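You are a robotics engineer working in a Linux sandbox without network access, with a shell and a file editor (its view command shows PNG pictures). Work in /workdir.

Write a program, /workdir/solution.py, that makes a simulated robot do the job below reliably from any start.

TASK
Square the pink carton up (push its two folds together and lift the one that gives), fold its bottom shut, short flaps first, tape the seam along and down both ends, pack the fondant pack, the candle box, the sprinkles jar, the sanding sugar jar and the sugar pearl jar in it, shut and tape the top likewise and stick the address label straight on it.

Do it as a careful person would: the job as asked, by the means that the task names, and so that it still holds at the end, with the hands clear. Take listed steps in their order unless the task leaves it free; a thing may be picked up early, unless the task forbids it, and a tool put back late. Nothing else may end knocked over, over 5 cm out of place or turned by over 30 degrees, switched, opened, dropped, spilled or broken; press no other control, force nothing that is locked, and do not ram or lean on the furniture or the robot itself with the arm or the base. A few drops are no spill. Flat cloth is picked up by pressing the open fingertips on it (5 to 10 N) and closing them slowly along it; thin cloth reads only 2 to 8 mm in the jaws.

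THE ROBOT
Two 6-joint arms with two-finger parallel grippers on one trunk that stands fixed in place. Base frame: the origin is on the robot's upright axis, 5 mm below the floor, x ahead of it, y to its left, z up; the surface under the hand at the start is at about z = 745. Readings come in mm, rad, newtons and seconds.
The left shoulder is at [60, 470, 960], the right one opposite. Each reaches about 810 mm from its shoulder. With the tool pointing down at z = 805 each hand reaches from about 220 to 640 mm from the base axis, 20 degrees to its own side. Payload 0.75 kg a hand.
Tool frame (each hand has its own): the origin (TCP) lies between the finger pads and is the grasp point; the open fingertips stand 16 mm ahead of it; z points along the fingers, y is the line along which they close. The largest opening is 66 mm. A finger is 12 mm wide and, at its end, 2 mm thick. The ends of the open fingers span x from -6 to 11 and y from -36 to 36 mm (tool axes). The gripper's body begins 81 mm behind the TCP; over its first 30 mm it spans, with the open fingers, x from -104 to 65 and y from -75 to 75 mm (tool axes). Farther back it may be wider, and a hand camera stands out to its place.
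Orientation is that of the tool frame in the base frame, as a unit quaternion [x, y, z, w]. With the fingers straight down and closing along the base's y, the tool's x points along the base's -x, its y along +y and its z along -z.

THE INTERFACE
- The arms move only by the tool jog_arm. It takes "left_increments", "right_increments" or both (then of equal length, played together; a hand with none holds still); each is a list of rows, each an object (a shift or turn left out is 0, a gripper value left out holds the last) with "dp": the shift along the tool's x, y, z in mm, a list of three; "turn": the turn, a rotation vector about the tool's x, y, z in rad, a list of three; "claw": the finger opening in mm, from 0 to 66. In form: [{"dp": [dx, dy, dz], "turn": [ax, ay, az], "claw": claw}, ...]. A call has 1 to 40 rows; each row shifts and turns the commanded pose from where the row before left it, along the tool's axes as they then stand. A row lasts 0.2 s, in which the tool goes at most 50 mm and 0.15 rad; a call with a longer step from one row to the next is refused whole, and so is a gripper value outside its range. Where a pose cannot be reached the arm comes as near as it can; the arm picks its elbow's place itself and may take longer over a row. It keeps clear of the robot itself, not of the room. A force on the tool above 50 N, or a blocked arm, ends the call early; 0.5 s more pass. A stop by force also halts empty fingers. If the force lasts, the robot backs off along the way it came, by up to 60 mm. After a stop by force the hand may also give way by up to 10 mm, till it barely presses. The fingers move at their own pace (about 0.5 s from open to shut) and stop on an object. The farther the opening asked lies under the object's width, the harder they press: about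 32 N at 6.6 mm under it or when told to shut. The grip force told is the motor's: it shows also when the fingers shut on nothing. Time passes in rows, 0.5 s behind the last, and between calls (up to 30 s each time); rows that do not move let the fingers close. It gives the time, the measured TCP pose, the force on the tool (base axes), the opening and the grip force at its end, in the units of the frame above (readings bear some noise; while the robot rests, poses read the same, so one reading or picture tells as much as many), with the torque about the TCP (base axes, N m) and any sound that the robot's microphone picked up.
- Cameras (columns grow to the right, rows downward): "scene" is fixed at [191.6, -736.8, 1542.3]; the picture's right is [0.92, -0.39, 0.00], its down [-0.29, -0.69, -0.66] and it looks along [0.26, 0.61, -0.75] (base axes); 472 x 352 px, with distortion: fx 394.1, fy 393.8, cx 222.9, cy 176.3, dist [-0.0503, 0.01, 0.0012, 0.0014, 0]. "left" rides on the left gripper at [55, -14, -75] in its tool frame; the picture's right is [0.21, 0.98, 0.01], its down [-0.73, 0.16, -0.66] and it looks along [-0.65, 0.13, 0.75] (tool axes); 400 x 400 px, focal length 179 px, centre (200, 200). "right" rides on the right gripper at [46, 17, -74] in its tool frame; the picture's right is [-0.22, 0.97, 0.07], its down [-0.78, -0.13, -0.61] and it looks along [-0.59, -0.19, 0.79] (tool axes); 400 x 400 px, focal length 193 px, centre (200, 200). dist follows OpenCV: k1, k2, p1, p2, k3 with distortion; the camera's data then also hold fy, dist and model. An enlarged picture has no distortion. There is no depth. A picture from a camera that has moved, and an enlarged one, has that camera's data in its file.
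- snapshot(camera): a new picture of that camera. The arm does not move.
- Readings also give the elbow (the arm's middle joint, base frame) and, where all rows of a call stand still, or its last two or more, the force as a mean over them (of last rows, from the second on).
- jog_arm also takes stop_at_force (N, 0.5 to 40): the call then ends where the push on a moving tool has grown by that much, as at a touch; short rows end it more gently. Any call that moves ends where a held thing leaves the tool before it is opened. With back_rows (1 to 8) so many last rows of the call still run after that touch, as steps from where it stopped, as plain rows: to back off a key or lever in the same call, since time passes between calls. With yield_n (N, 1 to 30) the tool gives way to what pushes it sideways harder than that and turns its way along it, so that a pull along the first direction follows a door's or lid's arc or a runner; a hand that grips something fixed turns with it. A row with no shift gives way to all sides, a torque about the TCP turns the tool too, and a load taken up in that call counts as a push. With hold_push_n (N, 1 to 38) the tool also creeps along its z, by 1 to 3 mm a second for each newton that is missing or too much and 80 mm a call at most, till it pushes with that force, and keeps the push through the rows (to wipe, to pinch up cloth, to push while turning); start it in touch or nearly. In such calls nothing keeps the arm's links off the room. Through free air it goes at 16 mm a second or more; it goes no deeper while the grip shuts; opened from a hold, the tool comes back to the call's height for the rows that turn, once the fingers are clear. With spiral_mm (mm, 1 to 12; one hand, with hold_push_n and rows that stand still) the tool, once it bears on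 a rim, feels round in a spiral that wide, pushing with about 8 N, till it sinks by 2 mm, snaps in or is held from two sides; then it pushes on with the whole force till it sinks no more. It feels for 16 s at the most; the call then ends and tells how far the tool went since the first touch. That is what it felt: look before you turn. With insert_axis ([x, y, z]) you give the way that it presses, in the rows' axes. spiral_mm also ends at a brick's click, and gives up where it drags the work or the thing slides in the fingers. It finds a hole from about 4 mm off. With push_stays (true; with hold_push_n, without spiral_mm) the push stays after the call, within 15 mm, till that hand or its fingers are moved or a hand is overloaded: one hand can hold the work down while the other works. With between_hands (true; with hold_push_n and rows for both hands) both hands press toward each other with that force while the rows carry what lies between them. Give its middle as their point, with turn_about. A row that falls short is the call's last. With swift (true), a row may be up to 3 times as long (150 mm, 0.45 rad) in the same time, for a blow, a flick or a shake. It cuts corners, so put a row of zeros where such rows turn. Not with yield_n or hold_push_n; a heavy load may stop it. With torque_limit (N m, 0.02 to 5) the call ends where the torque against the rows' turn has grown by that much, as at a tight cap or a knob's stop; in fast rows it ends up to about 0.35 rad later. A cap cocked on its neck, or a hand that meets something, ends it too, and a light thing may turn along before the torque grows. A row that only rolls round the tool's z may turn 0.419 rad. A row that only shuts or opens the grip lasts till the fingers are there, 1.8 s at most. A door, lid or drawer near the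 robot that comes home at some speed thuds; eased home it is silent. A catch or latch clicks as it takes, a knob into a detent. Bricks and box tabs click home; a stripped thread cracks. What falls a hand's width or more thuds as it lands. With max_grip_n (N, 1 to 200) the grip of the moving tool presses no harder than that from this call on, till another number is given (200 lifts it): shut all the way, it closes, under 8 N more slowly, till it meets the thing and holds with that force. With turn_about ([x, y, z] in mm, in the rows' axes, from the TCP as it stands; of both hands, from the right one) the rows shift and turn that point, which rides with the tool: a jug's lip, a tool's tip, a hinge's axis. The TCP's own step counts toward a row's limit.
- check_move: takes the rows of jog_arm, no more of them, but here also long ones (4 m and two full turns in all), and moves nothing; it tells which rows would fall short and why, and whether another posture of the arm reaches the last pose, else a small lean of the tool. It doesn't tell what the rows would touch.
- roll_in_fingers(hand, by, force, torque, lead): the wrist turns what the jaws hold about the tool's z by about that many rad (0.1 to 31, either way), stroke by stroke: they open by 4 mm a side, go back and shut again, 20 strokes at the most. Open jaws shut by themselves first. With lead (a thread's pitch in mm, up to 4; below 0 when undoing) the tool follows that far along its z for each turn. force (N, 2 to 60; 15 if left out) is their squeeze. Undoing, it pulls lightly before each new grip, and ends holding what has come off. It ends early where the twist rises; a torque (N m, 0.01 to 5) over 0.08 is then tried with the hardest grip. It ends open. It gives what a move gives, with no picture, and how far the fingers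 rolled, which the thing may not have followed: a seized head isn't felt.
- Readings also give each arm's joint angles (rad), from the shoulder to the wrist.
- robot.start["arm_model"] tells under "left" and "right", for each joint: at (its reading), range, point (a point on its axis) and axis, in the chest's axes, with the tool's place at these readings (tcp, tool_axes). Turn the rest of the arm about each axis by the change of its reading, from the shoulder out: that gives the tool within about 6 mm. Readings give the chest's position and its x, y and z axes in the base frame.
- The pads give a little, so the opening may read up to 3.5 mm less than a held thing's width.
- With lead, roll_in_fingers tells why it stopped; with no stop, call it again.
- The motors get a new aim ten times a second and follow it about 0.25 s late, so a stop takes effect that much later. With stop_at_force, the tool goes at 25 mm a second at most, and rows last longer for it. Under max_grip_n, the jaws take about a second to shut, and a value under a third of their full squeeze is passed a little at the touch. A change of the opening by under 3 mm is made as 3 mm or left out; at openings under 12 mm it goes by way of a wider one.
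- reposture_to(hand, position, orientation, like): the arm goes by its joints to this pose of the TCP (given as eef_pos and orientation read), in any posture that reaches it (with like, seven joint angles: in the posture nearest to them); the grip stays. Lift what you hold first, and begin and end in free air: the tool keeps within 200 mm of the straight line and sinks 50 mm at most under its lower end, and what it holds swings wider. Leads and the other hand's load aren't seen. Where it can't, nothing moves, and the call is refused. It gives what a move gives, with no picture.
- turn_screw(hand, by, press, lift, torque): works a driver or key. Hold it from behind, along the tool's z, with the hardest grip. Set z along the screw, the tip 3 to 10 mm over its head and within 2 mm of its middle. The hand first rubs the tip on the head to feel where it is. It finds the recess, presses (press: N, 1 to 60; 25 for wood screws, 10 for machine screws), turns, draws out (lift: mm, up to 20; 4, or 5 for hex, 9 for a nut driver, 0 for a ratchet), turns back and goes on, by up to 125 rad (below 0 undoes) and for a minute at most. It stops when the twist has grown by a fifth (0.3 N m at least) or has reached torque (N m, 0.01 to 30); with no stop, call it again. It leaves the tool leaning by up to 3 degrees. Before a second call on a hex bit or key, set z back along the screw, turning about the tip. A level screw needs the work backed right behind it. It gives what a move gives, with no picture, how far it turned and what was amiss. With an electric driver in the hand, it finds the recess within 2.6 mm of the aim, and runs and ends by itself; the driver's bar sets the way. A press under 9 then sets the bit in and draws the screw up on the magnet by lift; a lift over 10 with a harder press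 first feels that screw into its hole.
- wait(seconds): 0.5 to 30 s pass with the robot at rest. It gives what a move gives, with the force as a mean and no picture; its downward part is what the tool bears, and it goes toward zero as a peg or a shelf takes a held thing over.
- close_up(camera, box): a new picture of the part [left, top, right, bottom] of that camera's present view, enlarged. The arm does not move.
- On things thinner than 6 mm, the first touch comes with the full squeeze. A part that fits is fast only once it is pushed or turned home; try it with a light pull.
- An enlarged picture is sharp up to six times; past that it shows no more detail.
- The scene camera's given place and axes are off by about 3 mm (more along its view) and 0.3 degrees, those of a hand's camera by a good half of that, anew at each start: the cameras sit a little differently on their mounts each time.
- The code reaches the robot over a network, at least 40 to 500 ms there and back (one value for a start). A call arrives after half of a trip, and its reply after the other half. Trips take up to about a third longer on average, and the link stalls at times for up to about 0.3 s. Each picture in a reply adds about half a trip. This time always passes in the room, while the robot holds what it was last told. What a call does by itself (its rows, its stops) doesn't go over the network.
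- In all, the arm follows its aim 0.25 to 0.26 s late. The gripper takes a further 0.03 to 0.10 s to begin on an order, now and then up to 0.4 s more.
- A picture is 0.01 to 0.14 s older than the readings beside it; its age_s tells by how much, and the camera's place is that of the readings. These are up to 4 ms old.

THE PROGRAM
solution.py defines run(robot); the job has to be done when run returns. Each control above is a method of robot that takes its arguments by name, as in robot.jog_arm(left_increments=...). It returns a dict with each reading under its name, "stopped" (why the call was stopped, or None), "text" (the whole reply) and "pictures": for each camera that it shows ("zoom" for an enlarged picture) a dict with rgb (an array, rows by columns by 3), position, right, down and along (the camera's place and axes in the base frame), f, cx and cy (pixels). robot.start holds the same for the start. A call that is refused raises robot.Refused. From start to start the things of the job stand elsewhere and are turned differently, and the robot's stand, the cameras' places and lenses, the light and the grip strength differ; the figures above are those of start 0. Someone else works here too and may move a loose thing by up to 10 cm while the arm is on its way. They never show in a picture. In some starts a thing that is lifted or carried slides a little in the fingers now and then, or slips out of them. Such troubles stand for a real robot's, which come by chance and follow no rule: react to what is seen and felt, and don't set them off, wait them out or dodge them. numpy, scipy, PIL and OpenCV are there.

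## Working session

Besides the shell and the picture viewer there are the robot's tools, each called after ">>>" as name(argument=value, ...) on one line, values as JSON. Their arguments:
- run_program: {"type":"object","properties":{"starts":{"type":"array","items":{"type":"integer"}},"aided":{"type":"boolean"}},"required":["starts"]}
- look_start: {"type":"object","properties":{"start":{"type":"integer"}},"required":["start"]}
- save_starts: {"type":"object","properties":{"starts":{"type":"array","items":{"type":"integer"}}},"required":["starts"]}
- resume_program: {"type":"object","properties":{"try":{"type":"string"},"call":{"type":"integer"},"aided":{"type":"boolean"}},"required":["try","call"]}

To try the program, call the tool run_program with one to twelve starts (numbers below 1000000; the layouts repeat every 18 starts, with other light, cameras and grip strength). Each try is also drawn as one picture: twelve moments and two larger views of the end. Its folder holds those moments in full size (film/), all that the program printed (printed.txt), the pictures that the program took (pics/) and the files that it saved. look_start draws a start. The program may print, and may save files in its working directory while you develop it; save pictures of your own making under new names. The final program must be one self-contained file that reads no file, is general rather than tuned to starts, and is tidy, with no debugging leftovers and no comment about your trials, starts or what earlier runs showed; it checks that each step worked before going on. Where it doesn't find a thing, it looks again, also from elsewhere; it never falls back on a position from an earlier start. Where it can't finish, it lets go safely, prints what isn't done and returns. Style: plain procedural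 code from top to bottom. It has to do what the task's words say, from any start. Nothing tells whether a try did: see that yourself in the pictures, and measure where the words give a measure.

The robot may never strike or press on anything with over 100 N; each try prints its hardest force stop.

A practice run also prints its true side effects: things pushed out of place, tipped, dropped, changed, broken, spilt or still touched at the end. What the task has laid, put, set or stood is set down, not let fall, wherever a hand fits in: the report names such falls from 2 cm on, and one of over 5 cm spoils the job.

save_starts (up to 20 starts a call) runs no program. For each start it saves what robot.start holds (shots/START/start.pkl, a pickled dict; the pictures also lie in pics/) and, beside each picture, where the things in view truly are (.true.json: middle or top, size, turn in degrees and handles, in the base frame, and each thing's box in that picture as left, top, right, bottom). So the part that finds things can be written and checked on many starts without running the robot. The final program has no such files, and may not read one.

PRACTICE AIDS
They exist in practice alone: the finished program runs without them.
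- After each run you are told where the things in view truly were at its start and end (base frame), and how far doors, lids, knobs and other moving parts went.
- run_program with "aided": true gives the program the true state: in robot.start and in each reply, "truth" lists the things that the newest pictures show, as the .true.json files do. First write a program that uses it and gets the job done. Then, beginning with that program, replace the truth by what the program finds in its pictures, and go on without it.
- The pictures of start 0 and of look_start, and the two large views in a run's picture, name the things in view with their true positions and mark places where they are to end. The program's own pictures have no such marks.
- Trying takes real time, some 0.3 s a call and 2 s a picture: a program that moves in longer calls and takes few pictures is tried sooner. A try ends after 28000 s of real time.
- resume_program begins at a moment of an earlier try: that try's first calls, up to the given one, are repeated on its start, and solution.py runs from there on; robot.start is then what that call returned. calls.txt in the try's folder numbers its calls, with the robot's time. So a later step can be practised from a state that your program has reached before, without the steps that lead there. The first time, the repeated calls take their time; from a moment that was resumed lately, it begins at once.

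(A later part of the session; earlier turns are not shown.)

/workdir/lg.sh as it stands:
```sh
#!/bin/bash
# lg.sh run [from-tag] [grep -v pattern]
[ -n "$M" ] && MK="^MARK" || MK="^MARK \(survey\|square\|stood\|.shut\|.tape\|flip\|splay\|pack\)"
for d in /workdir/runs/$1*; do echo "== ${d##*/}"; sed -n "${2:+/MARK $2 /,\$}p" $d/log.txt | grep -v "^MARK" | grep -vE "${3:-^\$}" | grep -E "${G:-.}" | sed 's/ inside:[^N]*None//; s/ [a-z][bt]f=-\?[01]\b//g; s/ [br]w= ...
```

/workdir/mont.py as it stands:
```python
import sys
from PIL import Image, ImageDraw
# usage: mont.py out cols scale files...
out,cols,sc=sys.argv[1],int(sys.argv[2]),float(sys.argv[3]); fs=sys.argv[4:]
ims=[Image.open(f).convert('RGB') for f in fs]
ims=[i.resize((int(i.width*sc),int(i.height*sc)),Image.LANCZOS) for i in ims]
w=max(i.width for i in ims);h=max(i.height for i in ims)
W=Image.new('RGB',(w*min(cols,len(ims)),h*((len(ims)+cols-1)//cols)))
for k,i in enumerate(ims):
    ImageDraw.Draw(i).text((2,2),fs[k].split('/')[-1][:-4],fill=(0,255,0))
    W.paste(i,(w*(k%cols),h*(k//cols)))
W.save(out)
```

```bash
cd /workdir && cat src/tape.py src/label.py src/flip.py
```

```text
# ---------------------------------------------------------------- the tape gun

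GUN_TILT = spin(vec(0, 1, 0), 20)
ROLLER = vec(-192, -32, -8) @ GUN_TILT           # in the tool frame
GUN_AXES = GUN_TILT.T @ np.diag([-1.0, 1, -1])
GUN_POINTS = ROLLER + np.vstack([lattice((-154, -46, 3), (6, 114, 3), (-28, 28, 2)), lattice((0, 14, 2), (-14, 14, 2), (-28, 28, 2))]) @ GUN_AXES.T


def gun_ways(swing, lift=0):
    """Way points that roll the gun, which lies on its side, up onto its roller; it is shifted and turned by `swing`."""
    handle, u = vec(*S["seen"]["gun"][:2], S["table"] + 29), heading(S["seen"]["gun"][2])
    v, ways = np.cross(UP, u), []
    R, p, foot = aim(-UP, x=-u) @ GUN_TILT, handle + 45 * u - 6 * UP, handle + 232 * u - 40 * v - 29 * UP
    for roll, pitch in ((0, 0), (17, 5), (35, 10), (52, 15), (70, 20), (85, 30), (91, 40)):
        t = min(roll / 70, 1)
        Q = spin(UP, swing[2] * t) @ spin(v, pitch) @ spin(u, roll)
        ways.append(way(vec(*p[:2] + swing[:2] * t, S["table"] + (Q @ (p - foot))[2] + lift * t + max(pitch - 28, 0)), Q @ R))
    return ways


def best_swing():
    """The least shift and turn with which the arm gets the gun up, clear of the other things."""
    swings, others = [], [S["things"]["leaflet"], PLATFORM, block(S["work"], spin(UP, S["yaw"]), (230, 170, 360))]
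    for swing in lattice((-100, 100, 5), (-50, 150, 5), (-90, 30, 9)):
        ways = gun_ways(swing)
        rollers = np.array([w["p"] + w["R"] @ ROLLER for w in ways])
        if on_table(rollers).min() > min(on_table(rollers)[0] - 5, 25) and reaches("right", raised(ways[0], 100), *ways, raised(ways[-1], 115)):
            room = min(gaps(np.vstack([hand_points(w["p"], w["R"], 20), w["p"] + GUN_POINTS @ w["R"].T]), others).min() for w in ways)
            swings.append((5 * min(room, 35) - np.linalg.norm(rollers[-1] - rollers[0]) - 0.3 * abs(swing[2]), swing))
    if not swings:
        raise Failed("the tape gun is out of reach")
    log('swing', *max(swings, key=lambda s: s[0]))
    return max(swings, key=lambda s: s[0])[1]


def take_gun():
    for _ in range(5):
        before, S["swing"] = S["seen"]["gun"], best_swing()
        ways = gun_ways(S["swing"])
        travel(right=onto("right", dict(raised(ways[0], 100), claw=60), *ways))
        if look_for("gun", "right") and np.abs(S["seen"]["gun"] - before).max() < 16:
            ways = gun_ways(S["swing"])
            travel(right=dict(raised(ways[0], 50), claw=45))
            move(right=[ways[0], way(claw=0), way()], speed=80, max_grip_n=200)
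            rep('gun', 'right')
            if 12 < opening("right") < 28:
                move(right=ways[1:] + [raised(ways[-1], 115)], speed=100)
            if 12 < opening("right") < 28:
                S["held"] = "gun", "right", *aimed("right")
                return
            let_go("right", 50)
    raise Failed("the tape gun could not be taken")


def return_gun():
    """Lay the gun down where it first lay, unless it was moved since. It settles a little ahead of where it is let go."""
    home, swing = S.setdefault("gun home", (S["seen"]["gun"], S["swing"]))
    if np.linalg.norm((S["seen"]["gun"] - home)[:2]) < 45:
        S["swing"] = swing
        note("gun", home - np.r_[12 * heading(home[2] + 30), 0, 0, 0])
    ways, S["slid"] = gun_ways(S["swing"], 12)[::-1], np.zeros(3)
    travel(right=onto("right", raised(ways[0], 115), *ways))
    S["held"] = None
    move(right=ways + [way(claw=45), way(), raised(ways[-1], 120)], speed=100)


def recover_gun():
    """Find the gun that has slipped out of the fingers, and take it back to its place."""
    place, swing = S["seen"]["gun"], S["swing"]
    search("gun")
    take_gun()
    note("gun", place)
    S["swing"] = swing
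    return_gun()


def see_held_gun():
    """Find how the gun sits in the fingers, from where its blue and orange parts end. Tells whether it sits well."""
    view, (p, R), chance, spread = snap("right"), pose("right"), np.random.default_rng(0), vec(8, 1.5, 5, 1.5, 10, 1)
    edges = ([((x, 10 * side, 11), (0, side, 0)) for x, side in lattice((-50, 45, 10), (-1, 1, 2))]
             + [((72.5, y, 11), (1, 0, 0)) for y in np.linspace(-6, 6, 8)]
             + [((132, 27, 22) + 37.5 * heading(deg), heading(deg)) for deg in range(170, 340, 8)]
             + [((118, -25, z), (0, 1, 0)) for z in np.linspace(-10, 25, 8)])
    points = ROLLER + (np.cumsum(edges, axis=1).reshape(-1, 3) - (232, -33.5, 0)) @ GUN_AXES.T
    best = chance.normal(size=(3000, 6))
    for step in np.maximum(12 * 0.82 ** np.arange(18), 2.5):
        trials = chance.choice(best, 3000) + 0.9 * chance.multivariate_normal(np.zeros(6), np.cov(best.T), 3000)
        shifts, turns = np.hsplit(trials * spread, 2)
        pixels = project(view, p + (points @ rotmat(np.radians(-turns)) + shifts[:, None]) @ R.T)
        at, warmer = pixels[:, ::2], pixels[:, 1::2] - pixels[:, ::2]
        warmer *= step / (np.linalg.norm(warmer, axis=2, keepdims=True) + 1e-6)
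        warmth = cv2.GaussianBlur(view["tint"][..., 0] - view["tint"][..., 1], (0, 0), step / 2.5)
        scores = np.nansum(np.tanh((sample(warmth, at + warmer) - sample(warmth, at - warmer)) / 0.6), 1) - 0.15 * (trials ** 2).sum(1)
        best = trials[np.argsort(scores)[-100:]]
    S["slid"] = (best.mean(0) * spread)[::2]
    log(f"[{S['robot'].n}] held gun", S["slid"], 'err', held_gun()[0] - true_gun()[0], round(scores.max()))
    return (np.abs(S["slid"]) < (18, 9, 12)).all()


def held_gun():
    """The roller's place and the gun's axes in the tool frame."""
    x, z, pitch = S.get("slid", (0, 0, 0))
    return spin(vec(0, 1, 0), pitch) @ ROLLER + (x, 0, z), spin(vec(0, 1, 0), pitch) @ GUN_AXES


def gun_at(box, s, z, lean, ahead=0, up=0):
    """A way point with the gun's roller at s along the seam and z over it, and its handle leaning toward the robot."""
    (C, a, m), (roller, axes) = box, held_gun()
    R, push = spin(m, -lean) @ np.column_stack([-UP, a, -m]) @ axes.T, ahead * a + up * UP
    return way(C + s * a - 2 * m + z * UP - R @ roller, R, push=np.r_[push, np.cross(R @ roller / 1000, push)])


def choose_work_place(height):
    """Where the carton of that height is to stand: as far ahead as the leaflet leaves room for the gun, up to a limit."""
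    leaflet = S["things"]["leaflet"]
    for x in range(415, 344, -5):
        S["work"], S["yaw"] = vec(max(x, S["edge"] + 147), WORK_Y, S["table"]), np.interp(x, (345, 385), (-9, -15))
        far = gun_at((S["work"] + height * UP, heading(S["yaw"]), heading(S["yaw"] + 90)), 142, -60, -7)
        if ((leaflet["centre"] - far["p"] - GUN_POINTS @ far["R"].T) @ leaflet["axes"][:, 0]).min() > -10:
            return


def tape_wall(box, s, lean, heights, torque):
    """Roll along an end wall in short steps, while the left hand pushes the other way.

    The gun twists in the fingers, so the wrist turns on till it bears enough or the tape is heard to run off. As the
    handle prises the fingers apart, it creeps toward a right angle with them."""
    def roll(z, share, twist):
        point, width = gun_at(box, s, z, lean, -3 * np.sign(s) * share, -share), opening("right")
        point["push"][3:] += np.sign(s) * twist * box[2]
        move(right=point, left=pushing(way(), 2.5 * np.sign(s) * share * box[1] - 12 * UP), speed=30)
        S["slid"][2] += (20 - S["slid"][2]) * 0.065 * (opening("right") - width)
        _LOG.write('tw %.2f w %.1f ' % (twist, opening('right'))); rp(box)
        return "rip" in S["heard"], torque + np.sign(s) * moment("right") @ pose("right")[1][:, 2]

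    twist, ran = 0, roll(heights[0], 0.4, 0)[0]
    for z in heights[1:] if ran else heights:
        ran, lack = roll(z, 1, twist)
        while not ran and lack > 0.04 and twist < 5.5:
            twist += (1 + twist / 4) * (lack + 0.06)
            ran, lack = roll(z, 1, twist)


def tape_ways(box):
    """The gun's way points at the far end, on the seam, at the near end and for the cut."""
    return [[gun_at(box, *place) for place in places] for places in (
        ((144, -31, -7), (128, 2, -7), (130, 36, -5)),
        ((100, 40, 0), (94, 28, 0), (93, 14, 0, 0, -6), (80, 14, 0, -1, -8), (40, 14, 0, -1, -9)),
        ((-95, 14, 10, -1, -9), (-112, 15, 20, -1, -2), (-138, 14, 35, -1), (-142, 0, 52, -1), (-135, -13, 58, 0, -1)),
        ((-125, -44, 52, 2, -1), (-126, -48, 42, 2, -2), (-130, -48, 30, 2, -2), (-180, -20, 30), (-190, 60, 0)))]


def bring_gun(box):
    """Fetch the gun to the carton's far end, and take it anew if it has slid far in the fingers."""
    for attempt in range(S.get('first', 0), 4):
        take_gun()
        travel(right=onto("right", raised(tape_ways(box)[0][0], 30 * UP - 130 * box[2])))
        if (see_held_gun() or attempt > 1) and reaches("right", *sum(tape_ways(box), []), most=604):
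            return
        return_gun()
    raise Failed("the tape gun does not stay firm in the fingers")


def roll_tape(box, torque):
    """Lay the tape up the far end, along the seam and down the near end, and cut it there."""
    C, a, m = box
    hold = pushing(way(), -12 * UP)
    far = tape_ways(box)[0]
    travel(right=raised(far[0], -30 * m))
    travel(right=far[0], speed=60)
    rp(box); mark('pre')
    tape_wall(box, 125, -7, (-33, -22, -11, 2), torque)
    far = tape_ways(box)[0]
    move(left=hold, right=far[1:], speed=40)
    for _ in range(4):
        if pose("right")[0][2] < far[-1]["p"][2] - 5:
            travel(right=far[-1], speed=40)
    rp(box)
    see_held_gun()
    top, near = tape_ways(box)[1:3]
    move(right=top, speed=40); rp(box)
    anchor = on_flap(box, "left", 90, 28, hooked(spin(UP, -70) @ a), -30, 1, 12, 66, 1)
    lift_left_hand()
    travel(left=[onto("left", raised(anchor, 60 * UP + 25 * m), anchor), raised(anchor, 12)])
    move(left=[raised(anchor, 0), anchor], speed=60); rp(box); mark('anchor')
    move(right=near, speed=50); rp(box)
    tape_wall(box, -125, 57, (-13, -22, -31, -40), torque)
    cut = tape_ways(box)[3]
    move(left=hold, right=cut, speed=50); rp(box)
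    travel(left=[way(), raised(anchor, 30 * UP + 15 * m), raised(anchor, 90 * UP + 100 * m)], right=[way(), way(), raised(cut[-1], 50 * a - 150 * m)]); mark('cut')


def tape_is_on():
    """Look down past each end of the carton: the tape has to run along the whole seam and on down the wall."""
    C, a, m = see_carton()
    shares = []
    for end, beyond in ((1, 128), (-1, 150)):
        travel(right=onto("right", way(C + end * beyond * a - 10 * m + 50 * UP, aim(-UP, x=end * a), 66)))
        view = snap("right")
        bare = likeness(view, S["pink"]["right"] + (0.1, 0), (0.2, 0.1))
        for strip in (lattice((20, 105, 18), (-10, 10, 3), (1, 0, 1)), lattice((113, 0, 1), (-10, 10, 3), (-28, -4, 13))):
            shares.append(np.mean(sample(bare, project(view, C + strip[None] @ np.array([end * a, m, UP]))) < 0.2))
        log(f"[{S['robot'].n}] wall", end, ''.join('.#'[int(b < 0.2)] for b in sample(bare, project(view, C + lattice((113, 0, 1), (0, 0, 1), (0, -100, 26))[None] @ np.array([end * a, m, UP])))[0]))
    stand_back(["right"])
    log('tape', np.round(shares, 2).tolist())
    return min(shares) > 0.8 and S["standing"][4:].min() > 70


def tape_end():
    """Tape the folded end, and go over it again with more force where the tape has not taken."""
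    for torque in (1.0, 1.15, 1.3):
        if torque > 1:
            S["folds"] = vec(90, 70, 90, 70)
            fold_left_flap()
        try:
            hold_shut()
            box = carton_box()
            bring_gun(box)
            roll_tape(box, torque)
            stand_back(["left"])
            return_gun()
        except Stopped as why:
            log('RETRY', why)
            retreat()
            S["folds"] = vec(90, 70, 90, 70)
        if tape_is_on():
            return
    raise Failed("the tape does not run along the seam and down both ends")


# ---------------------------------------------------------------- the label

def feeder_is_bare():
    view, feeder = snap("left"), S["things"]["label"]
    top = feeder["centre"] + lattice((-20, 35, 8), (-30, 30, 8), (37, 0, 1)) @ feeder["axes"].T
    log('feeder', np.nansum(sample(coloured(view, "white"), project(view, top[None]))))
    return np.nansum(sample(coloured(view, "white"), project(view, top[None]))) < 0.4 * len(top)


def take_label():
    """Pinch the label's free end and draw it off the feeder. Gives how far it is turned in the fingers."""
    def ways_at(skew, pitch):
        x, y, yaw = S["seen"]["label"][:3]
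        e, R = heading(yaw), aim(slant(heading(yaw - skew), pitch), x=heading(yaw - skew + 90))
        p = vec(x, y, S["table"] + 74.5) - 42 * e - TIP * R[:, 2]
        return [way(p - back * e + up * UP, R, claw) for back, up, claw in
                ((40, 70, 60), (40, 0, 30), (0, 0, 30), (0, 0, 0), (0, 0, 0), (30, 5, 0), (100, 35, 0), (100, 140, 0))]

    def merit(angles):
        ways = ways_at(*angles)
        room = min(gaps(hand_points(w["p"], w["R"], 30), carton_blocks(S["box"], {}) + [PLATFORM]).min() for w in ways)
        return 1000 * reaches("left", *ways) + 5 * min(room, 12) - abs(angles[0]) - 2 * angles[1]

    for _ in range(5):
        before, (skew, pitch) = S["seen"]["label"], max(lattice((0, 40, 5), (20, 30, 3)), key=merit)
        log('label', skew, pitch)
        travel(left=onto("left", *ways_at(skew, pitch)))
        if look_for("label", "left") and np.abs(S["seen"]["label"] - before).max() < 12:
            ways = ways_at(skew, pitch)
            travel(left=ways[1])
            move(left=ways[2:], speed=45, max_grip_n=200)
            if feeder_is_bare():
                return skew
    raise Failed("the label could not be taken")


def stick_label():
    C, a, m = S["box"] = see_carton()
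    skew = take_label()
    R = spin(UP, -skew) @ aim(slant(a, 25), x=m)
    for aside in (0, 10, 18, 25):
        middle = C + aside * m + 3 * UP
        lay = [way(middle + s * a + h * UP - TIP * R[:, 2], R) for s, h in ((-22, 85), (-22, 63), (-26, 48), (-37, 23), (-42, 6))]
        if reaches("left", *lay, most=597):
            break
    log('label', skew, aside)

    def dab(s, R, claw, press):
        point = way(middle + s * a - TIP * R[:, 2], R, claw, -press * UP)
        return [raised(point, 16), raised(point, 0), point, point, raised(point, 0), raised(point, 16)]

    travel(left=[onto("left", *lay), lay[1]])
    move(left=lay[2:], speed=40); peek(C, 150)
    tack = dab(35, aim(0.3 * m - UP, x=m), 0, 8)
    travel(right=[onto("right", raised(tack[0], 50), *tack), tack[0]])
    move(right=tack[1:4], speed=40)
    move(left=[way(claw=10), way(), raised(lay[-1], 7 * UP - 34 * a)], speed=40); peek(C, 150)
    move(right=tack[4:] + [raised(tack[-1], 20)], left=[way(), way(), raised(lay[-1], 90 * UP - 34 * a + 150 * m)])
    dabs = [point for s in (45, 22, 0, -22, -45) for point in dab(s, aim(-UP, x=-a), 44, 10)]
    travel(right=onto("right", raised(dabs[0], 10), *dabs))
    move(right=dabs + [raised(dabs[-1], 80)], speed=50)
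    stand_back(); peek(C, 150)
    check_label()
    stand_back()


def check_label():
    C, a, m = see_carton()
    view = enlarged(snap("right"), C, 140)
    top = C + lattice((-108, 108, 217), (-74, 74, 149), (1, 0, 1)).reshape(149, 217, 3) @ np.array([a, m, UP])
    white = ~swollen(~(sample(coloured(view, "white"), project(view, top)) > 0.5), 1)
    patches = cv2.findContours(closed(white), cv2.RETR_EXTERNAL, cv2.CHAIN_APPROX_SIMPLE)[0]
    middle, size, turn = cv2.minAreaRect(max(patches, key=cv2.contourArea)) if patches else (0, (0, 0), 0)
    log('label at', np.round(middle) - (108, 74), np.round(size), wrap(turn, 90))
    if min(size) < 60 or abs(wrap(turn, 90)) > 6:
        raise Failed("the label does not sit straight on the carton")


def turn_over():
    """Clamp the carton between the fingertips of both hands, lift it, turn it end over end and set it down."""
    C, a, m = see_carton()
    choose_work_place(103)

    def clamp(hand, turned, height, tilt, gap=0, press=10):
        inward = -SIDE[hand] * m
        if hand == "left":
            R = spin(m, turned - 20) @ aim(slant(inward, 45 * tilt), x=-a) @ spin(UP, turned / 15)
        else:
            R = spin(m, turned - 36) @ aim(inward, x=UP) @ spin(vec(0, 1, 0), -pitch * tilt)
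        middle = (C + (S["work"] - C) * turned / 180) * (1, 1, 0) + (S["table"] + height) * UP
        return way(middle - (78 + gap) * inward - TIP * R[:, 2], R, 0 if hand == "left" else 66, press * inward)

    steps = [(0, 106, 1, 40, 0), (0, 106, 1, 0, 0), (0, 106, 1)] + [(turned, 200, 0) for turned in range(0, 181, 30)] + [(180, 110, -1), (180, 66, -1)]
    for pitch in (13, 19, 25, 31):
        ways = {hand: [clamp(hand, *step) for step in steps] for hand in HANDS}
        if min(gaps(hand_points(w["p"], w["R"], 66), obstacles()).min() for w in ways["right"][:3]) > 6:
            break
    travel(**{hand: [onto(hand, clamp(hand, 0, 190, 1, 70, 0), *ways[hand]), ways[hand][0]] for hand in HANDS})
    for i, j in ((1, 4), (4, 10), (10, 12)):
        move(**{hand: ways[hand][i:j] for hand in HANDS}, speed=80, turn=0.1); rep(); peek(C, 280)
    move(**{hand: [clamp(hand, 180, 70, -1, 0, 0), clamp(hand, 180, 90, -1, 40, 0), raised(clamp(hand, 165, 90, -1, 50, 0), 120)] for hand in HANDS})
    stand_back()
    S.update(height=103, standing=np.r_[S["work"][:2], bearing(a)], folds=np.zeros(4))
    see_carton()
    if S["standing"][4:].max() > 45:
        raise Failed("the carton's open end is not up")
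```

```bash
cd /workdir && ./lg.sh 142_start45 bshut | cut -c1-200 | tail -40; echo; ./lg.sh 142_start50 ttape | cut -c1-200 | tail -30; ls runs/142_start50/ runs/142_start50/pics | tail -30
```

```text
[212] TRUE bbf=90 fbf=90 lbf=90 rbf=90 lw=90 carton:[447 -220 865] y2 t90
Mz 0.30 moved [-0 1] roller [40.6 1.2 16.3] in hand [-18 -3 27] [-4.8 -12.7 0.1] lean 0.1 skew -5.3 cant 0.0
 [213] heard: rip, rip, rip
[215] TRUE bbf=90 fbf=90 lbf=90 rbf=90 lw=90 carton:[447 -220 865] y2 t90
Mz 0.43 moved [-0 1] roller [-136.7 -8.4 -19.7] in hand [-18 -5 24] [-1.2 -13.4 1.2] lean 55.5 skew -2.7 cant -0.1
 [216] heard: rip
tw 0.00 w 22.7 [217] TRUE bbf=90 fbf=90 lbf=90 rbf=90 lw=90 carton:[447 -220 865] y2 t90
Mz 0.38 moved [-0 1] roller [-127.7 -2.6 -21.1] in hand [-17 -15 28] [-0.6 -12 4.2] lean 53.3 skew -0.8 cant -0.3
tw 0.00 w 22.9 [219] TRUE bbf=90 fbf=90 lbf=90 rbf=90 lw=90 carton:[447 -220 865] y2 t90
Mz 0.62 moved [-0 1] roller [-128 -5 -34.6] in hand [-17 -20 30] [-0.6 -11.5 5.7] lean 52.1 skew -1.4 cant -0.2
tw 0.44 w 23.7 [221] TRUE bbf=90 fbf=90 lbf=90 rbf=90 lw=90 carton:[447 -220 865] y2 t90
Mz 0.71 moved [-0 1] roller [-127.7 -6.3 -38.3] in hand [-14 -30 31] [-0.9 -11.2 8.6] lean 51.5 skew -2.1 cant -0.3
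tw 0.83 w 24.6 [223] TRUE bbf=90 fbf=90 lbf=90 rbf=90 lw=90 carton:[447 -220 865] y2 t90
Mz 0.72 moved [-0 1] roller [-127.7 -4.9 -36.3] in hand [-12 -39 34] [-0.1 -10.6 11.1] lean 51.5 skew -1.5 cant -0.2
tw 1.25 w 25.0 [225] TRUE bbf=90 fbf=90 lbf=90 rbf=90 lw=90 carton:[447 -220 865] y2 t90
Mz 0.83 moved [-0 1] roller [-127 -5 -33.6] in hand [-11 -44 34] [-0 -10.2 12.6] lean 52.1 skew -1.4 cant -0.2
tw 1.55 w 25.6 [227] TRUE bbf=90 fbf=90 lbf=90 rbf=90 lw=90 carton:[447 -220 865] y2 t90
Mz 0.89 moved [-0 1] roller [-127 -5 -33.6] in hand [-9 -50 36] [0.1 -9.9 14.3] lean 52.1 skew -1.4 cant -0.2
tw 1.78 w 25.9 [229] TRUE bbf=90 fbf=90 lbf=90 rbf=90 lw=90 carton:[447 -220 865] y2 t90
Mz 0.96 moved [-0 1] roller [-127.9 -4.7 -33.5] in hand [-8 -52 37] [-0.3 -9.9 15.2] lean 52.1 skew -1.6 cant -0.4
tw 1.93 w 26.2 [231] TRUE bbf=90 fbf=90 lbf=90 rbf=90 lw=90 carton:[447 -220 865] y2 t90
Mz 0.95 moved [-0 1] roller [-127.6 -5.4 -33.3] in hand [-8 -55 36] [1.3 -9.4 16.2] lean 52.2 skew -0.8 cant 1.0
tw 2.09 w 26.6 [233] TRUE bbf=90 fbf=90 lbf=90 rbf=90 lw=90 carton:[447 -220 865] y2 t90
Mz 1.07 moved [-0 1] roller [-126.5 -5.1 -32.3] in hand [-7 -58 37] [2 -8.9 17 ] lean 52.5 skew -0.2 cant 1.2
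tw 2.09 w 26.9 [235] TRUE bbf=90 fbf=90 lbf=90 rbf=90 lw=90 carton:[447 -220 865] y2 t90
Mz 0.97 moved [-1 1] roller [-127.8 -3.9 -43.8] in hand [-5 -61 38] [1.8 -8.8 17.9] lean 52.4 skew -0.3 cant 1.1
tw 2.09 w 26.9 [237] TRUE bbf=90 fbf=90 lbf=90 rbf=90 lw=90 carton:[447 -220 865] y2 t90
Mz 1.04 moved [-1 1] roller [-127.3 -2.8 -53.2] in hand [-5 -61 38] [1.7 -8.8 17.9] lean 52.2 skew -0.4 cant 1.0
 [238] heard: snap
[239] TRUE bbf=90 fbf=90 lbf=90 rbf=90 lw=90 carton:[446 -220 865] y2 t90
Mz -0.02 moved [-1 1] roller [-189.8 3.1 54.3] in hand [-27 -1 41] [-0.1 -8.1 0.5] lean 0.1 skew -0.1 cant -0.8
[247] carton [440 -139 2 90 90 88 83 87] err [-0.5 0.3 -0.2] 90 in 0.72 out 0.00 [83 91 79]
[247] TRUE bbf=90 fbf=90 lbf=90 rbf=90 lw=90 carton:[444 -217 865] y2 t90
RETRY tape_end Failed('the right arm does not reach [569 -144 965]')
[248] TRUE bbf=90 fbf=90 lbf=90 rbf=90 lw=90 carton:[444 -217 865] y2 t90
[249] restate left [0 0 0 0 0 0] [-1 -3 -4 5 0 -2]
[250] restate right [0 0 0 0 0 0] [1 -3 -3 0 0 0]
END btape Failed('the right arm does not reach [569 -144 965]') [('tape_end', 1990), ('tape_is_on', 1962), ('onto', 383), ('posture', 378), ('course', 371)]
[255] TRUE bbf=90 fbf=90 lbf=90 rbf=90 lw=90 carton:[444 -217 865] y2 t90
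survey=37 square=91 stood=104 bshut=141 

== 142_start50
[626] carton [417 -169 -14 90 90 91 90 89] err [0.3 0.3 0.1] 90 in 0.63 out 0.00 [92 93 80]
[626] TRUE btf=90 ftf=90 ltf=90 rtf=90 lw=90 carton:[400 -243 783] y166 t90
label 0.0 20.0
[629] seen label [530 176 6] err [-0 -0.3 0.3] sc 0.56 [0.3 0.1] sheet 0.82 0.02
feeder 0.0
label 0.0 18
[635] TRUE bbf=90 btf=90 ftf=90 ltf=90 rtf=90 lw=90 carton:[400 -243 783] y166 t90
[639] TRUE bbf=90 btf=90 ftf=90 ltf=90 rtf=90 lw=90 carton:[400 -243 783] y166 t90
[645] TRUE bbf=90 btf=90 ftf=90 ltf=90 rtf=90 lw=90 carton:[400 -243 783] y166 t90
[649] carton [416 -168 -14 90 86 91 90 90] err [-0.4 0.1 -0 ] 90 in 0.58 out 0.00 [95 93 78]
[649] TRUE btf=90 ftf=90 ltf=90 rtf=90 lw=90 carton:[400 -243 783] y166 t90
label at [-32 21] [58 23] 0.0
RETRY stick_label Failed('the label does not sit straight on the carton')
[652] TRUE btf=90 ftf=90 ltf=90 rtf=90 lw=90 carton:[400 -243 783] y166 t90
[653] restate left [0 0 0 0 0 0] [0 -4 -2 5 0 -2]
[654] restate right [0 0 0 0 0 0] [0 -7 1 1 -5 0]
END label Failed('the label does not sit straight on the carton') [('stick_label', 2087), ('check_label', 2100)]
[659] TRUE btf=90 ftf=90 ltf=90 rtf=90 lw=90 carton:[400 -243 783] y166 t90
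survey=37 square=90 stood=103 bshut=147 btape=222 flip=239 splay=290 pack=500 tshut=545 ttape=622 
659_right.json
659_right.png
660_scene.json
660_scene.png
662_left.json
662_left.png
663_scene.json
663_scene.png
666_left.json
666_left.png
669_zoom.json
669_zoom.png
673_zoom.json
673_zoom.png
679_zoom.json
679_zoom.png
681_left.json
681_left.png
682_right.json
682_right.png
683_scene.json
683_scene.png
684_right.json
684_right.png
685_zoom.json
685_zoom.png
686_zoom.json
686_zoom.png
693_zoom.json
693_zoom.png
```

```bash
cd /workdir && python3 mont.py tmp/a.png 3 0.6 runs/142_start50/pics/682_right.png runs/142_start50/pics/685_zoom.png runs/142_start50/pics/686_zoom.png; cat src/see.py; ./lg.sh 142_start45 stood | cut -c1-160 | grep -v "^tw\|^Mz" | head -40
```

```text
# ---------------------------------------------------------------- pictures

def with_tints(view):
    """Add each pixel's brightness and its tint: red and blue against green, which shade hardly changes."""
    smooth = cv2.GaussianBlur(view["rgb"].astype(np.float32), (0, 0), 0.7)
    level = np.log(smooth + 4)
    return dict(view, smooth=smooth, tint=level[..., ::2] - level[..., 1:2], light=smooth.max(2))


def as_view(camera, picture):
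    """A picture with its camera's place; a hand's camera is noted by its place on the hand and the arm's joints."""
    view = dict(camera=camera, rgb=picture["rgb"], f=picture["f"], fy=picture.get("fy", picture["f"]),
                cx=picture["cx"] - 0.5, cy=picture["cy"] - 0.5, dist=picture.get("dist"))
    p, R = np.array(picture["position"], float), np.column_stack([picture[key] for key in ("right", "down", "along")])
    if camera in HANDS:
        tcp, axes = read_pose(camera)
        p, R, view["q"] = axes.T @ (p + S["base"][camera] - tcp), axes.T @ R, joints(camera) - S["offset"][camera]
    return placed(with_tints(dict(view, mount=(p, R))))


def placed(view):
    """The view with its camera put where the calibration says that it is."""
    camera = view["camera"]
    p, R = view["mount"][0] + S["mount"][camera][:3], rotmat(S["mount"][camera][3:]) @ view["mount"][1]
    if camera in HANDS:
        tcp, axes = arm_points(camera, view["q"] + S["offset"][camera])[2:]
        p, R = tcp + axes @ p, axes @ R
    return dict(view, eye=p, axes=R)


def snap(camera):
    return as_view(camera, S["robot"].snapshot(camera=camera)["pictures"][camera])


def enlarged(view, p, half):
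    """A new picture of the part of a view that shows what lies within `half` of the point p."""
    size = np.flip(view["light"].shape)
    reach = int(np.clip(half * view["f"] / np.linalg.norm(p - view["eye"]), 35, 150))
    u, v = np.clip(project(view, p), reach, size - reach).astype(int).tolist()
    return as_view(view["camera"], S["robot"].close_up(camera=view["camera"], box=[u - reach, v - reach, u + reach, v + reach])["pictures"]["zoom"])


def project(view, points):
    d = (points - view["eye"]) @ view["axes"]
    x, y = np.moveaxis(np.clip(d[..., :2] / np.maximum(d[..., 2:], 1), -20, 20), -1, 0)
    if view["dist"] is not None:
        k1, k2, p1, p2, k3 = view["dist"]
        r = np.minimum(x * x + y * y, 1.5)
        gain = 1 + r * (k1 + r * (k2 + r * k3))
        x, y = x * gain + 2 * p1 * x * y + p2 * (r + 2 * x * x), y * gain + p1 * (r + 2 * y * y) + 2 * p2 * x * y
    return np.stack([view["cx"] + view["f"] * x, view["cy"] + view["fy"] * y], -1)


def sample(image, pixels):
    """The image's values at a table of pixel places, NaN outside it."""
    return cv2.remap(np.asarray(image, np.float32), pixels.astype(np.float32), None, cv2.INTER_LINEAR,
                     borderValue=(np.nan,) * 4)


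def looking(p, target, roll):
    """A way point from which a hand's camera sees the target in the part of its picture that the fingers leave free."""
    line = target - p
    return way(p, aim(line, x=spin(line, roll) @ vec(-1, 0, -1)) @ spin(vec(0, 1, 0), 18), 66)


def likeness(view, tint, spread):
    """For each pixel, how like its tint is to the one given: from 0 to 1."""
    return np.exp(-0.5 * (((view["tint"] - tint) / spread) ** 2).sum(2)).astype(np.float32)


def swollen(mask, pixels):
    return cv2.dilate(mask.astype(np.uint8), np.ones((2 * pixels + 1,) * 2, np.uint8)) > 0


def blackish(view):
    """Where the picture shows broad, nearly black things such as the robot itself."""
    return swollen(~swollen(view["light"] > 88, 4), 7)


def pink(view, shade=0.0):
    """How pink each pixel is; card that stands in its own shade looks redder by `shade`."""
    return np.where(blackish(view), np.nan, likeness(view, S["pink"][view["camera"]] + (shade, 0), (0.12 + shade, 0.08)))


# ---------------------------------------------------------------- fitting shapes to pictures

def rims(faces):
    """Points along the edges of four-cornered faces."""
    t = np.linspace(0.06, 0.94, 8)[:, None]
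    return faces[:, :, None] * (1 - t) + np.roll(faces, -1, 1)[:, :, None] * t


def covered(view, faces):
    """The pixels that the faces cover."""
    mask = np.zeros(view["light"].shape, np.uint8)
    for ring in project(view, np.concatenate([faces[:, :, None], rims(faces)], 2)):
        cv2.fillPoly(mask, [np.round(ring.reshape(-1, 2) * 8).astype(np.int32)], 1, shift=3)
    return mask


def agreement(views, maps, faces):
    """How much the maps show inside the faces' outline, and how much just outside it."""
    inside, around = [[0]], [[0]]
    for view, shown in zip(views, maps):
        mask, slack = covered(view, faces) > 0, 2 + int(2 * view["f"] / np.linalg.norm(rims(faces) - view["eye"], axis=-1).min())
        inside.append(shown[mask])
        around.append(shown[swollen(mask, slack + 4) & ~swollen(mask, slack)].round())
    return np.nanmean(np.concatenate(inside)), np.nanmean(np.concatenate(around))


def outline(view, faces, shown, reach):
    """Seek the faces' outline in the map `shown`, up to `reach` pixels from where it is expected.

    Gives which of the points along the edges were found, where, and the outline's normals there."""
    pixels = project(view, rims(faces))
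    along = np.gradient(pixels, axis=2)
    normal = along[..., ::-1] * (1, -1) / np.maximum(np.linalg.norm(along, axis=-1, keepdims=True), 1e-6)
    inward = project(view, 0.95 * rims(faces) + 0.05 * faces.mean(1)[:, None, None]) - pixels
    normal = (normal * np.where((normal * inward).sum(-1, keepdims=True) > 0, -1, 1)).reshape(-1, 1, 2)
    pixels = pixels.reshape(-1, 1, 2)
    free = sample(covered(view, faces), pixels + normal * vec(2.5, 4)[:, None]).sum(1) < 0.3
    side = int(4 + reach * 0.6)
    steps = 0.5 * np.arange(-2 * reach - side, 2 * reach + side + 1)
    profile = sample(shown, pixels + normal * steps[:, None])
    means = np.lib.stride_tricks.sliding_window_view(profile, side, 1).mean(2)
    drop = np.nan_to_num(means[:, :-side - 1] - means[:, side + 1:])
    best = (drop * (1 - 0.3 * (steps[side:-side] / reach) ** 2)).argmax(1)
    found = np.flatnonzero(free & (drop[np.arange(len(best)), best] > 0.5))
    if not len(found):
        return found, np.zeros((0, 2)), np.zeros((0, 2))
    at, normal = pixels[found] + normal[found] * steps[side + best[found], None, None], normal[found]
    for _ in range(2):
        colours = np.nan_to_num(sample(view["smooth"], at + normal * np.linspace(-3, 3, 13)[:, None])) + 1
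        inside, outside = colours[:, :2].mean(1), colours[:, -2:].mean(1)
        own = inside - outside * ((inside * outside).sum(1) / (outside * outside).sum(1))[:, None]
        share = np.einsum("nkc,nc->nk", colours[:, 2:-2], own) / ((own * own).sum(1, keepdims=True) + 1)
        at = at + normal * 0.5 * (np.clip(share, 0, 1) - 0.5).sum(1)[:, None, None]
    return found, at[:, 0], normal[:, 0]


def fit(scene, x, spread, maps, reaches):
    """Adjust the numbers x till the outlines of scene(x), a list of views and faces, lie on those in the maps.

    `spread` tells how far each number may be off at first. Gives the numbers, how far they may still be off, and for
    each view how many points agree."""
    first, spread = np.array(x, float), np.array(spread, float)
    change = np.zeros(len(first))
    for reach in reaches:
        edges = [outline(view, faces, shown, reach) for (view, faces), shown in zip(scene(first + spread * change), maps)]

        def misses(trial):
            return [((project(view, rims(faces).reshape(-1, 3)[found]) - at) * normal).sum(1)
                    for (view, faces), (found, at, normal) in zip(scene(first + spread * trial), edges)]

        miss, step = np.concatenate(misses(change)), np.zeros(len(first))
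        J = np.column_stack([(np.concatenate(misses(change + nudge)) - miss) / 1e-3 for nudge in 1e-3 * np.eye(len(first))])
        for scale in reach * vec(1, 0.5, 0.3, 0.25, 0.25):
            weight = 1 / (scale ** 2 + (miss + J @ step) ** 2) / 3
            certainty = J.T @ (weight[:, None] * J) + np.eye(len(first))
            step = -np.linalg.solve(certainty, J.T @ (weight * miss) + change)
        change += step
    S["edges"] = edges, misses(change)
    return (first + spread * change, spread * np.sqrt(np.diag(np.linalg.inv(certainty))),
            np.array([(np.abs(miss) < 1.5).sum() for miss in misses(change)]))
== 142_start45
[108] carton [418 -227 -76 87 2 -0 -2 -2] err [0.6 0.8 0.4] 87 in 0.90 out 0.00 [65 83 52]
[108] TRUE lw=87 carton:[341 -242 865] y-77 t90
[115] carton [438 -161 -14 86 2 1 -1 -3] err [0.5 0.1 0.6] 87 in 0.87 out 0.01 [80 45 36]
[115] TRUE lw=87 carton:[413 -236 865] y-15 t90
 tips l[-111 13 55] F[15 -13 4] r[66 -9 -22] F[-0 2 6]
[119] TRUE rbf=117 lw=89 carton:[415 -240 865] y-14 t90
 tips l[-111 14 55] F[9 -8 2] r[113 1 -40] F[-2 -0 4]
[122] TRUE rbf=158 lw=89 carton:[418 -238 865] y-13 t90
 tips l[-111 14 55] F[8 -8 2] r[112 -2 -45] F[11 11 1]
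[124] TRUE rbf=147 lw=89 carton:[417 -238 865] y-13 t90
 tips l[-58 20 -5] F[-5 8 16] r[117 -9 -44] F[6 4 -1]
[129] TRUE lbf=104 rbf=147 lw=87 carton:[419 -250 865] y-12 t90
[132] | l p[388 -87 915] e[14 8 -3] F[0 6 13] w65.8 | r p[361 -217 928] e[2 5 5] F[4 -1 10] w65.9
[133] TRUE fbf=62 lbf=105 rbf=100 btf=2 lw=87 carton:[448 -222 867] y0 t90
[138] carton [442 -138 3 91 90 -1 90 90] err [0.1 0.9 -0.1] 90 in 0.94 out 0.01 [44 39 65]
[138] TRUE fbf=90 lbf=90 rbf=90 lw=90 carton:[447 -217 865] y3 t90
[140] crease | l p[361 -114 929] e[9 3 0] F[2 -1 11] w0.0 | r p[360 -214 905] e[0 0 -2] F[-1 -3 14] w65.9
[143] restate right [0 5 -35 -6 9 2] [0 -3 -20 -2 2 1]
[146] carton [445 -143 2 91 90 89 90 54] err [0.3 0.8 0 ] 90 in 0.94 out 0.00 [26 79 66]
[146] TRUE bbf=90 fbf=53 lbf=90 rbf=90 lw=90 carton:[448 -222 865] y2 t90
[151] carton [445 -143 2 90 90 91 90 91] err [-0.1 0.8 -0.3] 90 in 0.96 out 0.01 [17 25 63]
[151] TRUE bbf=90 fbf=90 lbf=90 rbf=90 lw=90 carton:[448 -222 865] y2 t90
[154] hold | l p[328 -130 906] e[0 1 -1] F[0 -5 15] w65.9 | r p[453 -139 932] e[-1 0 -2] F[0 -2 21] w65.8
[155] TRUE bbf=90 fbf=90 lbf=90 rbf=90 lw=90 carton:[448 -221 865] y2 t90
[160] carton [444 -143 2 90 90 88 90 88] err [-0.4 0.5 -0.2] 90 in 0.94 out 0.00 [35 83 76]
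[160] TRUE bbf=90 fbf=90 lbf=90 rbf=90 lw=90 carton:[448 -221 865] y2 t90
[162] restate right [-15 -8 0 12 2 -13] [-4 -2 -9 6 3 -3]
swing 143.74292988718796 [100 0 -30]
[165] seen gun [458 -451 -19] err [3.2 -1.7 -2.7] sc 0.68 [0.1 0.2] gun 0.72 0.03
[167] gun | r p[501 -463 763] e[1 2 1] F[3 1 7] w21.9
[170] held gun [2.3 1 0.2] err [5 1.3 -0.8] 20
[172] restate right [-2 -11 -45 24 -8 3] [-2 -15 -32 22 0 7]
[174] TRUE bbf=90 fbf=90 lbf=90 rbf=90 lw=90 carton:[448 -221 865] y2 t90
 [195] heard: rip
 [197] heard: rip
[201] restate right [0 -58 -14 19 0 -5] [0 -58 -14 19 0 -5]
[203] restate right [7 -57 -6 26 0 -6] [5 -56 -7 25 1 -5]
[205] TRUE bbf=90 fbf=90 lbf=90 rbf=90 lw=90 carton:[448 -221 865] y2 t90
[206] held gun [-7.7 1.2 8 ] err [2.7 -1.7 2.2] 26
```

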